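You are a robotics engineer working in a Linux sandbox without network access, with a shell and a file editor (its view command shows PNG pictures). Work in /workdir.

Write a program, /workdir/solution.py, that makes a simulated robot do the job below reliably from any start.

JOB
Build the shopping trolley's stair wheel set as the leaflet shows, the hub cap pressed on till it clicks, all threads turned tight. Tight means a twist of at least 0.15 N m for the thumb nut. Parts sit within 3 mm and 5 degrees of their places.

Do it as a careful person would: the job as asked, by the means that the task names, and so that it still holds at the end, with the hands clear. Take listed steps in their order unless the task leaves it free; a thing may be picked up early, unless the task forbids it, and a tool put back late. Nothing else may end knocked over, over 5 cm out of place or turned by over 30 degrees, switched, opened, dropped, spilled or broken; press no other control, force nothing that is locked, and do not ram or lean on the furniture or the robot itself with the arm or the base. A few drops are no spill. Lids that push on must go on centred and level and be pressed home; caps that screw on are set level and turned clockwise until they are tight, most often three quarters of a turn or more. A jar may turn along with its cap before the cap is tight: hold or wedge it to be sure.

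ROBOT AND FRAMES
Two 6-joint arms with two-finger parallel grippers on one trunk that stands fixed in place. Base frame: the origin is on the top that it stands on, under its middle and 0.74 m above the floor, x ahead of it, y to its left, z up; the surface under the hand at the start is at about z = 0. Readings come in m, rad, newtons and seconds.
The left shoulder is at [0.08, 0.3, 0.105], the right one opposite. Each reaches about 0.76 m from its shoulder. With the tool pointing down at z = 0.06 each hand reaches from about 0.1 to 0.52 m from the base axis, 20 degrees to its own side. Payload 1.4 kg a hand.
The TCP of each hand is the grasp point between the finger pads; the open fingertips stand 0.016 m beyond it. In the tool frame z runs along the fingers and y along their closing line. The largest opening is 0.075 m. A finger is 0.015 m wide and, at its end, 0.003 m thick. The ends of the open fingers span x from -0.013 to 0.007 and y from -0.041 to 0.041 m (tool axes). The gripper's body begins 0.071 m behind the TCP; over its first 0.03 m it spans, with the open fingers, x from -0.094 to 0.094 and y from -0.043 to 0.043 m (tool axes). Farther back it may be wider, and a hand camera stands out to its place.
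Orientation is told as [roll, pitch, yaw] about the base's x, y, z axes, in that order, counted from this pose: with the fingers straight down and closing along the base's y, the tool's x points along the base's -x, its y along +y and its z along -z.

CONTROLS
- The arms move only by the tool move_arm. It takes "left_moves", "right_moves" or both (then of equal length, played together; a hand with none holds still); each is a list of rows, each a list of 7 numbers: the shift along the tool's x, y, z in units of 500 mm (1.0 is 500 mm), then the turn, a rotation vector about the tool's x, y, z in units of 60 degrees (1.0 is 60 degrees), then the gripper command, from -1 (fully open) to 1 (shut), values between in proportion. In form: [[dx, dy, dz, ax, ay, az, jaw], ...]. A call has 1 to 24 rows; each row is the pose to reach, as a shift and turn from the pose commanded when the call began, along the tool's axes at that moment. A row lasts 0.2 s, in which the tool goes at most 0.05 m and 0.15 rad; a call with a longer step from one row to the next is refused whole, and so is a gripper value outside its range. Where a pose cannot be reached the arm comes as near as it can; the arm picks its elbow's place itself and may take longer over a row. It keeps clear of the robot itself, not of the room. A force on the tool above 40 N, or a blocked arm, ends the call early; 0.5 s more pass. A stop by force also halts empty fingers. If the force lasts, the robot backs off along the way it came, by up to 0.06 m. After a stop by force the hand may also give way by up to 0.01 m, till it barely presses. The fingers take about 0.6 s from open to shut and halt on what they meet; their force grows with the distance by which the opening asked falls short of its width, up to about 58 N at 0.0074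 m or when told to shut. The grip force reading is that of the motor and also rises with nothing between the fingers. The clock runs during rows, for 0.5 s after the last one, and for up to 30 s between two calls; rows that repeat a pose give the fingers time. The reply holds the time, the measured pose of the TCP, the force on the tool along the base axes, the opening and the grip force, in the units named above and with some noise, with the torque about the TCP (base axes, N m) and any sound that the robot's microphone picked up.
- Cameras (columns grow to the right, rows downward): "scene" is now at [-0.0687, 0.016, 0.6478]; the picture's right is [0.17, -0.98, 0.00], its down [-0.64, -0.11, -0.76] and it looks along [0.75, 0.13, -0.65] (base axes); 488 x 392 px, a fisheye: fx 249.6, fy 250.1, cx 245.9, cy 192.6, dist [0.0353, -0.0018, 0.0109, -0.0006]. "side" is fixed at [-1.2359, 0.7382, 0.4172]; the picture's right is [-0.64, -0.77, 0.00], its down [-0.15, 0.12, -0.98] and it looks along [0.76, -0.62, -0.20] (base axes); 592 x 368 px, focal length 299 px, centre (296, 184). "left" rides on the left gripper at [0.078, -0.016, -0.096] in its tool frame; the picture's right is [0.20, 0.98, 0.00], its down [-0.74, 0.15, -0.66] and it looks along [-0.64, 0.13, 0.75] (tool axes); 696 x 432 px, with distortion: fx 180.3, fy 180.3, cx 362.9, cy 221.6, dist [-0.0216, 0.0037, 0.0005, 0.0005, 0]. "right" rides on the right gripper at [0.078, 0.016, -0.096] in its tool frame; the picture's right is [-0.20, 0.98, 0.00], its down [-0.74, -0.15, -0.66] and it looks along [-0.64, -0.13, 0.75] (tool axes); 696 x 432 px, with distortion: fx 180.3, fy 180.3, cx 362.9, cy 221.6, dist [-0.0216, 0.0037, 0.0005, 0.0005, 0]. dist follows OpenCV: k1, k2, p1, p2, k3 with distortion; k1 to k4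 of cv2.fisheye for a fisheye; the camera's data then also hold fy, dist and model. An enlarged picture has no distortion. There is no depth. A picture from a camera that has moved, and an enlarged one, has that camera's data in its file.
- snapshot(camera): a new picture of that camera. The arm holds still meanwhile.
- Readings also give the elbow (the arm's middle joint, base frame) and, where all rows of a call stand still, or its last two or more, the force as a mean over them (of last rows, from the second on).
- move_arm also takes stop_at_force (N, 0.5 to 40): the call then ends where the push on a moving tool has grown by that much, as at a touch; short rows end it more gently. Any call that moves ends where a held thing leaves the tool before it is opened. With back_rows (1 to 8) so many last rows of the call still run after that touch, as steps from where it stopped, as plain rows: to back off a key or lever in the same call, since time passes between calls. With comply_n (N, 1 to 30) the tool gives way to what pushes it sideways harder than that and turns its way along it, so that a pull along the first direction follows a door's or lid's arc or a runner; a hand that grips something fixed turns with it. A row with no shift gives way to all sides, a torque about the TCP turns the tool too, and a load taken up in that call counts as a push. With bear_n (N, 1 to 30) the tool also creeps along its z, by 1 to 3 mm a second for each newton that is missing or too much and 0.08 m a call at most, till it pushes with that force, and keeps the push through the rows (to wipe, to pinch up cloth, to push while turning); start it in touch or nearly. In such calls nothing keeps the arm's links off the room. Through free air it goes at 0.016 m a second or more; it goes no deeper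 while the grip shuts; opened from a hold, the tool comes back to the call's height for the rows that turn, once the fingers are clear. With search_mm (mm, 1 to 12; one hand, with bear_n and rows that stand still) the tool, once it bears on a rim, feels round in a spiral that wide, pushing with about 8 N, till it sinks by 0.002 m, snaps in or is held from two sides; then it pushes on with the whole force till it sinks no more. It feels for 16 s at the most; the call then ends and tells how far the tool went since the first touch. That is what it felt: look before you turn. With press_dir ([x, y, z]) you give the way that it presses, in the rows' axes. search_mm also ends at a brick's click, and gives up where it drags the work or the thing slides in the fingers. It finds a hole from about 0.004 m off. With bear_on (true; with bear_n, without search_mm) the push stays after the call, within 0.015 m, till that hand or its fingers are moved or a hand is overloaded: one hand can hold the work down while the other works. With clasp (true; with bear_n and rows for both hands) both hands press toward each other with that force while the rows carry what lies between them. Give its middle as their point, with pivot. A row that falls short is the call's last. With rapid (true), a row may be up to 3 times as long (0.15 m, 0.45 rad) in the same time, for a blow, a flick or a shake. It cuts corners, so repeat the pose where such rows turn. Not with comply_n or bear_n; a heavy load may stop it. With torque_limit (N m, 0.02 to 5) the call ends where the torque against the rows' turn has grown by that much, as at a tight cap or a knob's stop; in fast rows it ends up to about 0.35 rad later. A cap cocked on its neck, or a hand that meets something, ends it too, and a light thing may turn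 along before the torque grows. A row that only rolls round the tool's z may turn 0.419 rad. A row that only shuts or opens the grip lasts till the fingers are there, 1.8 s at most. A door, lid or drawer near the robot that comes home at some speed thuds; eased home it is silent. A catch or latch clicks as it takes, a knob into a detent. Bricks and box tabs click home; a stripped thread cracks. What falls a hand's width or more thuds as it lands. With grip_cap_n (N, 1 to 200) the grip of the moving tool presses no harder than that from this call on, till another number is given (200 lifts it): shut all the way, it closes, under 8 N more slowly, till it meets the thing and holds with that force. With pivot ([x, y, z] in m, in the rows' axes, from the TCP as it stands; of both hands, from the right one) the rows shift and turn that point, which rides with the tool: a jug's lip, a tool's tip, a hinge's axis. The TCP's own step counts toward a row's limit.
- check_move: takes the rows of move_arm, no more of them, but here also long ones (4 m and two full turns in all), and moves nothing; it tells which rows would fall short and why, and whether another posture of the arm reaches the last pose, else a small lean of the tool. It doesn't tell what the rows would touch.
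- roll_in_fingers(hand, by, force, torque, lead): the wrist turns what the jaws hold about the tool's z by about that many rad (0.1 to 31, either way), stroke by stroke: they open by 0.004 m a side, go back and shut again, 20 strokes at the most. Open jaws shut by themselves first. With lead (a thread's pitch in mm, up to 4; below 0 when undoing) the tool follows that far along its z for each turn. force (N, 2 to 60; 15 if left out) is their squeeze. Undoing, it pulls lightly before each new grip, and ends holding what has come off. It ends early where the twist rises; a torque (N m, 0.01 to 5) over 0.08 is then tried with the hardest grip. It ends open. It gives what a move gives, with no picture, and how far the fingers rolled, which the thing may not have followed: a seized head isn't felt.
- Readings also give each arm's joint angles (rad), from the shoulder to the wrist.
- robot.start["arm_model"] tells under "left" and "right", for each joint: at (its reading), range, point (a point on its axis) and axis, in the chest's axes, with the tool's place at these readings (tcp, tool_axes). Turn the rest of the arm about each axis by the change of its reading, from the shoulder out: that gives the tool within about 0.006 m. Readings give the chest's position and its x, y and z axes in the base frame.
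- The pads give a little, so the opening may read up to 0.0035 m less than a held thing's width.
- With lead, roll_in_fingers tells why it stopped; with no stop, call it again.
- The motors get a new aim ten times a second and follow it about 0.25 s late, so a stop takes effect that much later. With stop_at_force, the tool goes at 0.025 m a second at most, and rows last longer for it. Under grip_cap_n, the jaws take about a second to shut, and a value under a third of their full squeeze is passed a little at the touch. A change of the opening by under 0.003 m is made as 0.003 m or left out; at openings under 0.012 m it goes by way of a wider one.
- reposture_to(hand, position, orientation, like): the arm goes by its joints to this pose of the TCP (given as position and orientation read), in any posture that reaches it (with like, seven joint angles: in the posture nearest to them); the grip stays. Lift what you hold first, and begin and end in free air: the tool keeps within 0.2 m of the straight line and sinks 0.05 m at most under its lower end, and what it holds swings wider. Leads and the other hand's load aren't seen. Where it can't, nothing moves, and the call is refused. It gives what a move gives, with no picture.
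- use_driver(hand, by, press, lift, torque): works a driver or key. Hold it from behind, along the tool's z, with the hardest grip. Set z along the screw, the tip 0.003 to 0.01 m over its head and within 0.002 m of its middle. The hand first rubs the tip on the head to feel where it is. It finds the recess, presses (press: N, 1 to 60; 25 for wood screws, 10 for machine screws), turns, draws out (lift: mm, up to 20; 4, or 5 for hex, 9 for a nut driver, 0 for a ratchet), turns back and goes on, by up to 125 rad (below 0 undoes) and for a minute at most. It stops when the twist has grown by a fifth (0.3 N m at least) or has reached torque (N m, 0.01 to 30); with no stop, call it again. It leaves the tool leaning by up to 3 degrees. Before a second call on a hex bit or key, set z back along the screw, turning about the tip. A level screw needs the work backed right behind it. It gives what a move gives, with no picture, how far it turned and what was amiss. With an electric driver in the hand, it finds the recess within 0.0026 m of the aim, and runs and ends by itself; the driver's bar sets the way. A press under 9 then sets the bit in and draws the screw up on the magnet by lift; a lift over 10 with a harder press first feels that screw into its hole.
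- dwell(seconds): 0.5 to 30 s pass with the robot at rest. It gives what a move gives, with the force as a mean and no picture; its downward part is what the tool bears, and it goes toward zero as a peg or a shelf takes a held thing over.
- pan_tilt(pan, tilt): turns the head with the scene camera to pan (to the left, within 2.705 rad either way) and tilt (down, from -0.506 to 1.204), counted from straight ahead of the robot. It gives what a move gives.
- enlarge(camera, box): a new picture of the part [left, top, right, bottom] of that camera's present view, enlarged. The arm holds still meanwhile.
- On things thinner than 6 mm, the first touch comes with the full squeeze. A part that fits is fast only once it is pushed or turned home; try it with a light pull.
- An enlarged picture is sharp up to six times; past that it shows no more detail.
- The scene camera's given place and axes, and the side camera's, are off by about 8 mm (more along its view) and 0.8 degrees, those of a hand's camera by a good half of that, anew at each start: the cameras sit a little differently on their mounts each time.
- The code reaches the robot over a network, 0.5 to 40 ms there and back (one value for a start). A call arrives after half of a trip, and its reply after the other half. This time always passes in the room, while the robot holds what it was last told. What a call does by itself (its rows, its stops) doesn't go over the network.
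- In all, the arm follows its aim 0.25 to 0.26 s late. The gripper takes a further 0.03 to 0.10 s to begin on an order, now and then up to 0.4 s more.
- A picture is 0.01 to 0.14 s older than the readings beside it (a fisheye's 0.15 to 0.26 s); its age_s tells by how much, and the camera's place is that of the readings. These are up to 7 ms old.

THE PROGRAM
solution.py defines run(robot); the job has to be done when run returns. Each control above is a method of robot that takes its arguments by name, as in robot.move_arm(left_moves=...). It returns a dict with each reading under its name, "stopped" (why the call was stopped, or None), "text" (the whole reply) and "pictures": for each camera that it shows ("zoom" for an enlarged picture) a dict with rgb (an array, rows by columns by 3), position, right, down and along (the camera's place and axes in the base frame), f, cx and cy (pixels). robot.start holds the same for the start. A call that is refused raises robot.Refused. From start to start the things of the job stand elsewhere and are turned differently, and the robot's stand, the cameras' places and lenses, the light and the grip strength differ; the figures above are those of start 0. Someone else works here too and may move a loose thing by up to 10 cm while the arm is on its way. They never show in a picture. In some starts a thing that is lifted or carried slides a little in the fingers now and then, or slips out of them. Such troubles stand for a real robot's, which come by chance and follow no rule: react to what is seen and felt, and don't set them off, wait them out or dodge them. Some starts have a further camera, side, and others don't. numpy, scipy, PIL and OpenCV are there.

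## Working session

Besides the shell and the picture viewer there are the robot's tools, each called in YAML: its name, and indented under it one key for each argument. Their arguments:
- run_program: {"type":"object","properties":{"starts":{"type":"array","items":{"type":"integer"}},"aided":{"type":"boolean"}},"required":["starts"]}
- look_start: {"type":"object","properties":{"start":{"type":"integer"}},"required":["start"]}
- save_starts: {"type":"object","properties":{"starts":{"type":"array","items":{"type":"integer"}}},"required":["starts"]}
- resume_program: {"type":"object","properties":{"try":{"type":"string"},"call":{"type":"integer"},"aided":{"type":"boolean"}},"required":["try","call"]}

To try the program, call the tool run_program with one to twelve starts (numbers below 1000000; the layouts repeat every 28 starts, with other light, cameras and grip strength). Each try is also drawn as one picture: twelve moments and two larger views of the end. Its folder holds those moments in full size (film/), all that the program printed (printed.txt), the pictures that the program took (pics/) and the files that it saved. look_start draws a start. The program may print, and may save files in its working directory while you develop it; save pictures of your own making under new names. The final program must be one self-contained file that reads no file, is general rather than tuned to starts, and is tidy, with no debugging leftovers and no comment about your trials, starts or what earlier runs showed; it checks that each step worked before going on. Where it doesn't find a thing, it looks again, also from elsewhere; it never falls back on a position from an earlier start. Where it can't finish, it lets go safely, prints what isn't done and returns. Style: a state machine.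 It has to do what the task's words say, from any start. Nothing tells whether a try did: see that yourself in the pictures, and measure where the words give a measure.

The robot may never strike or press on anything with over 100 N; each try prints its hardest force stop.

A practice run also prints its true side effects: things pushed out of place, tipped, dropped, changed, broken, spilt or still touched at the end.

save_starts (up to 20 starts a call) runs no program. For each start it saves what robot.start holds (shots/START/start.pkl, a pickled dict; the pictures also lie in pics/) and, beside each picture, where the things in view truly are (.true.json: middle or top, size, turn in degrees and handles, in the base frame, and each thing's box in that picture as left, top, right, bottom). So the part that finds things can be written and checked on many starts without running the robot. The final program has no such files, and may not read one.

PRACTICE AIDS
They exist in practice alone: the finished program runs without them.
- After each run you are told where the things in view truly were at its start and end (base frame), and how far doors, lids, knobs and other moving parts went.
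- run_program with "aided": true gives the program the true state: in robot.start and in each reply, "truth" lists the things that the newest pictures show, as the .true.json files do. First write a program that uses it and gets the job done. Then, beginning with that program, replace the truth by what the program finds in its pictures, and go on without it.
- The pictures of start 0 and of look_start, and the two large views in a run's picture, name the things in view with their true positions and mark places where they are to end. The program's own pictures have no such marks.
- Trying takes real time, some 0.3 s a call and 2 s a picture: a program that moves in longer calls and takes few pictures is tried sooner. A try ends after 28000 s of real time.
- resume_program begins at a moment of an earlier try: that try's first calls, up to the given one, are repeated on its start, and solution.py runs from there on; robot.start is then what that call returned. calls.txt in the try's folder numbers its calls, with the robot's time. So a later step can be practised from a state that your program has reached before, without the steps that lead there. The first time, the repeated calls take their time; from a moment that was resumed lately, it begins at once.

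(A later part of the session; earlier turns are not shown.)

View /tmp/a.png

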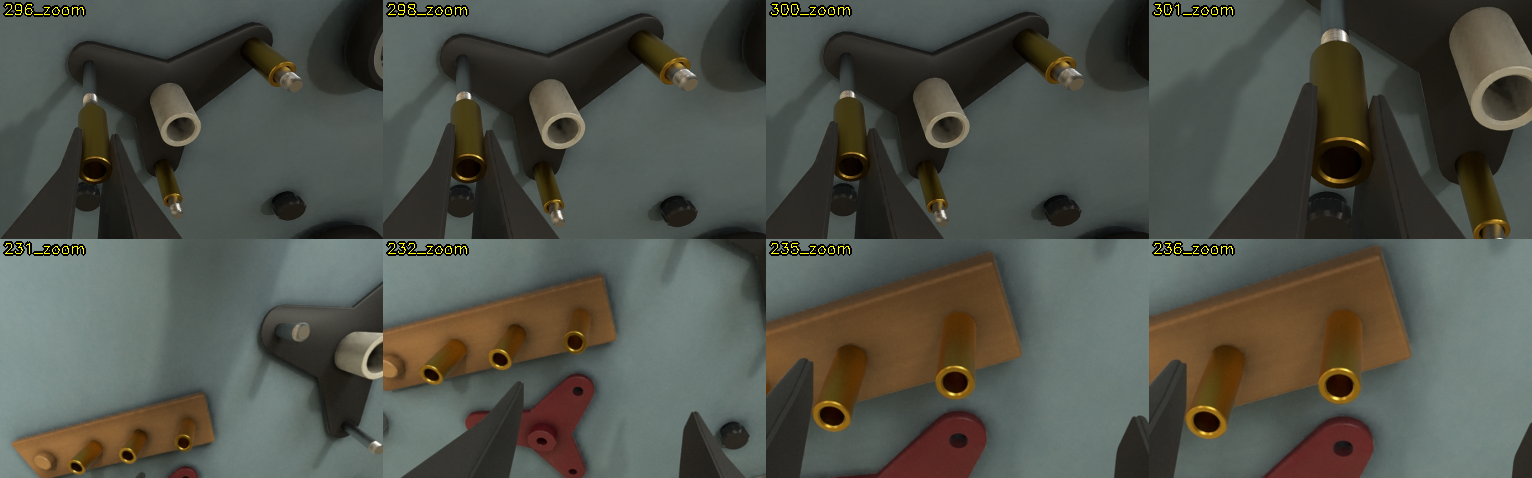

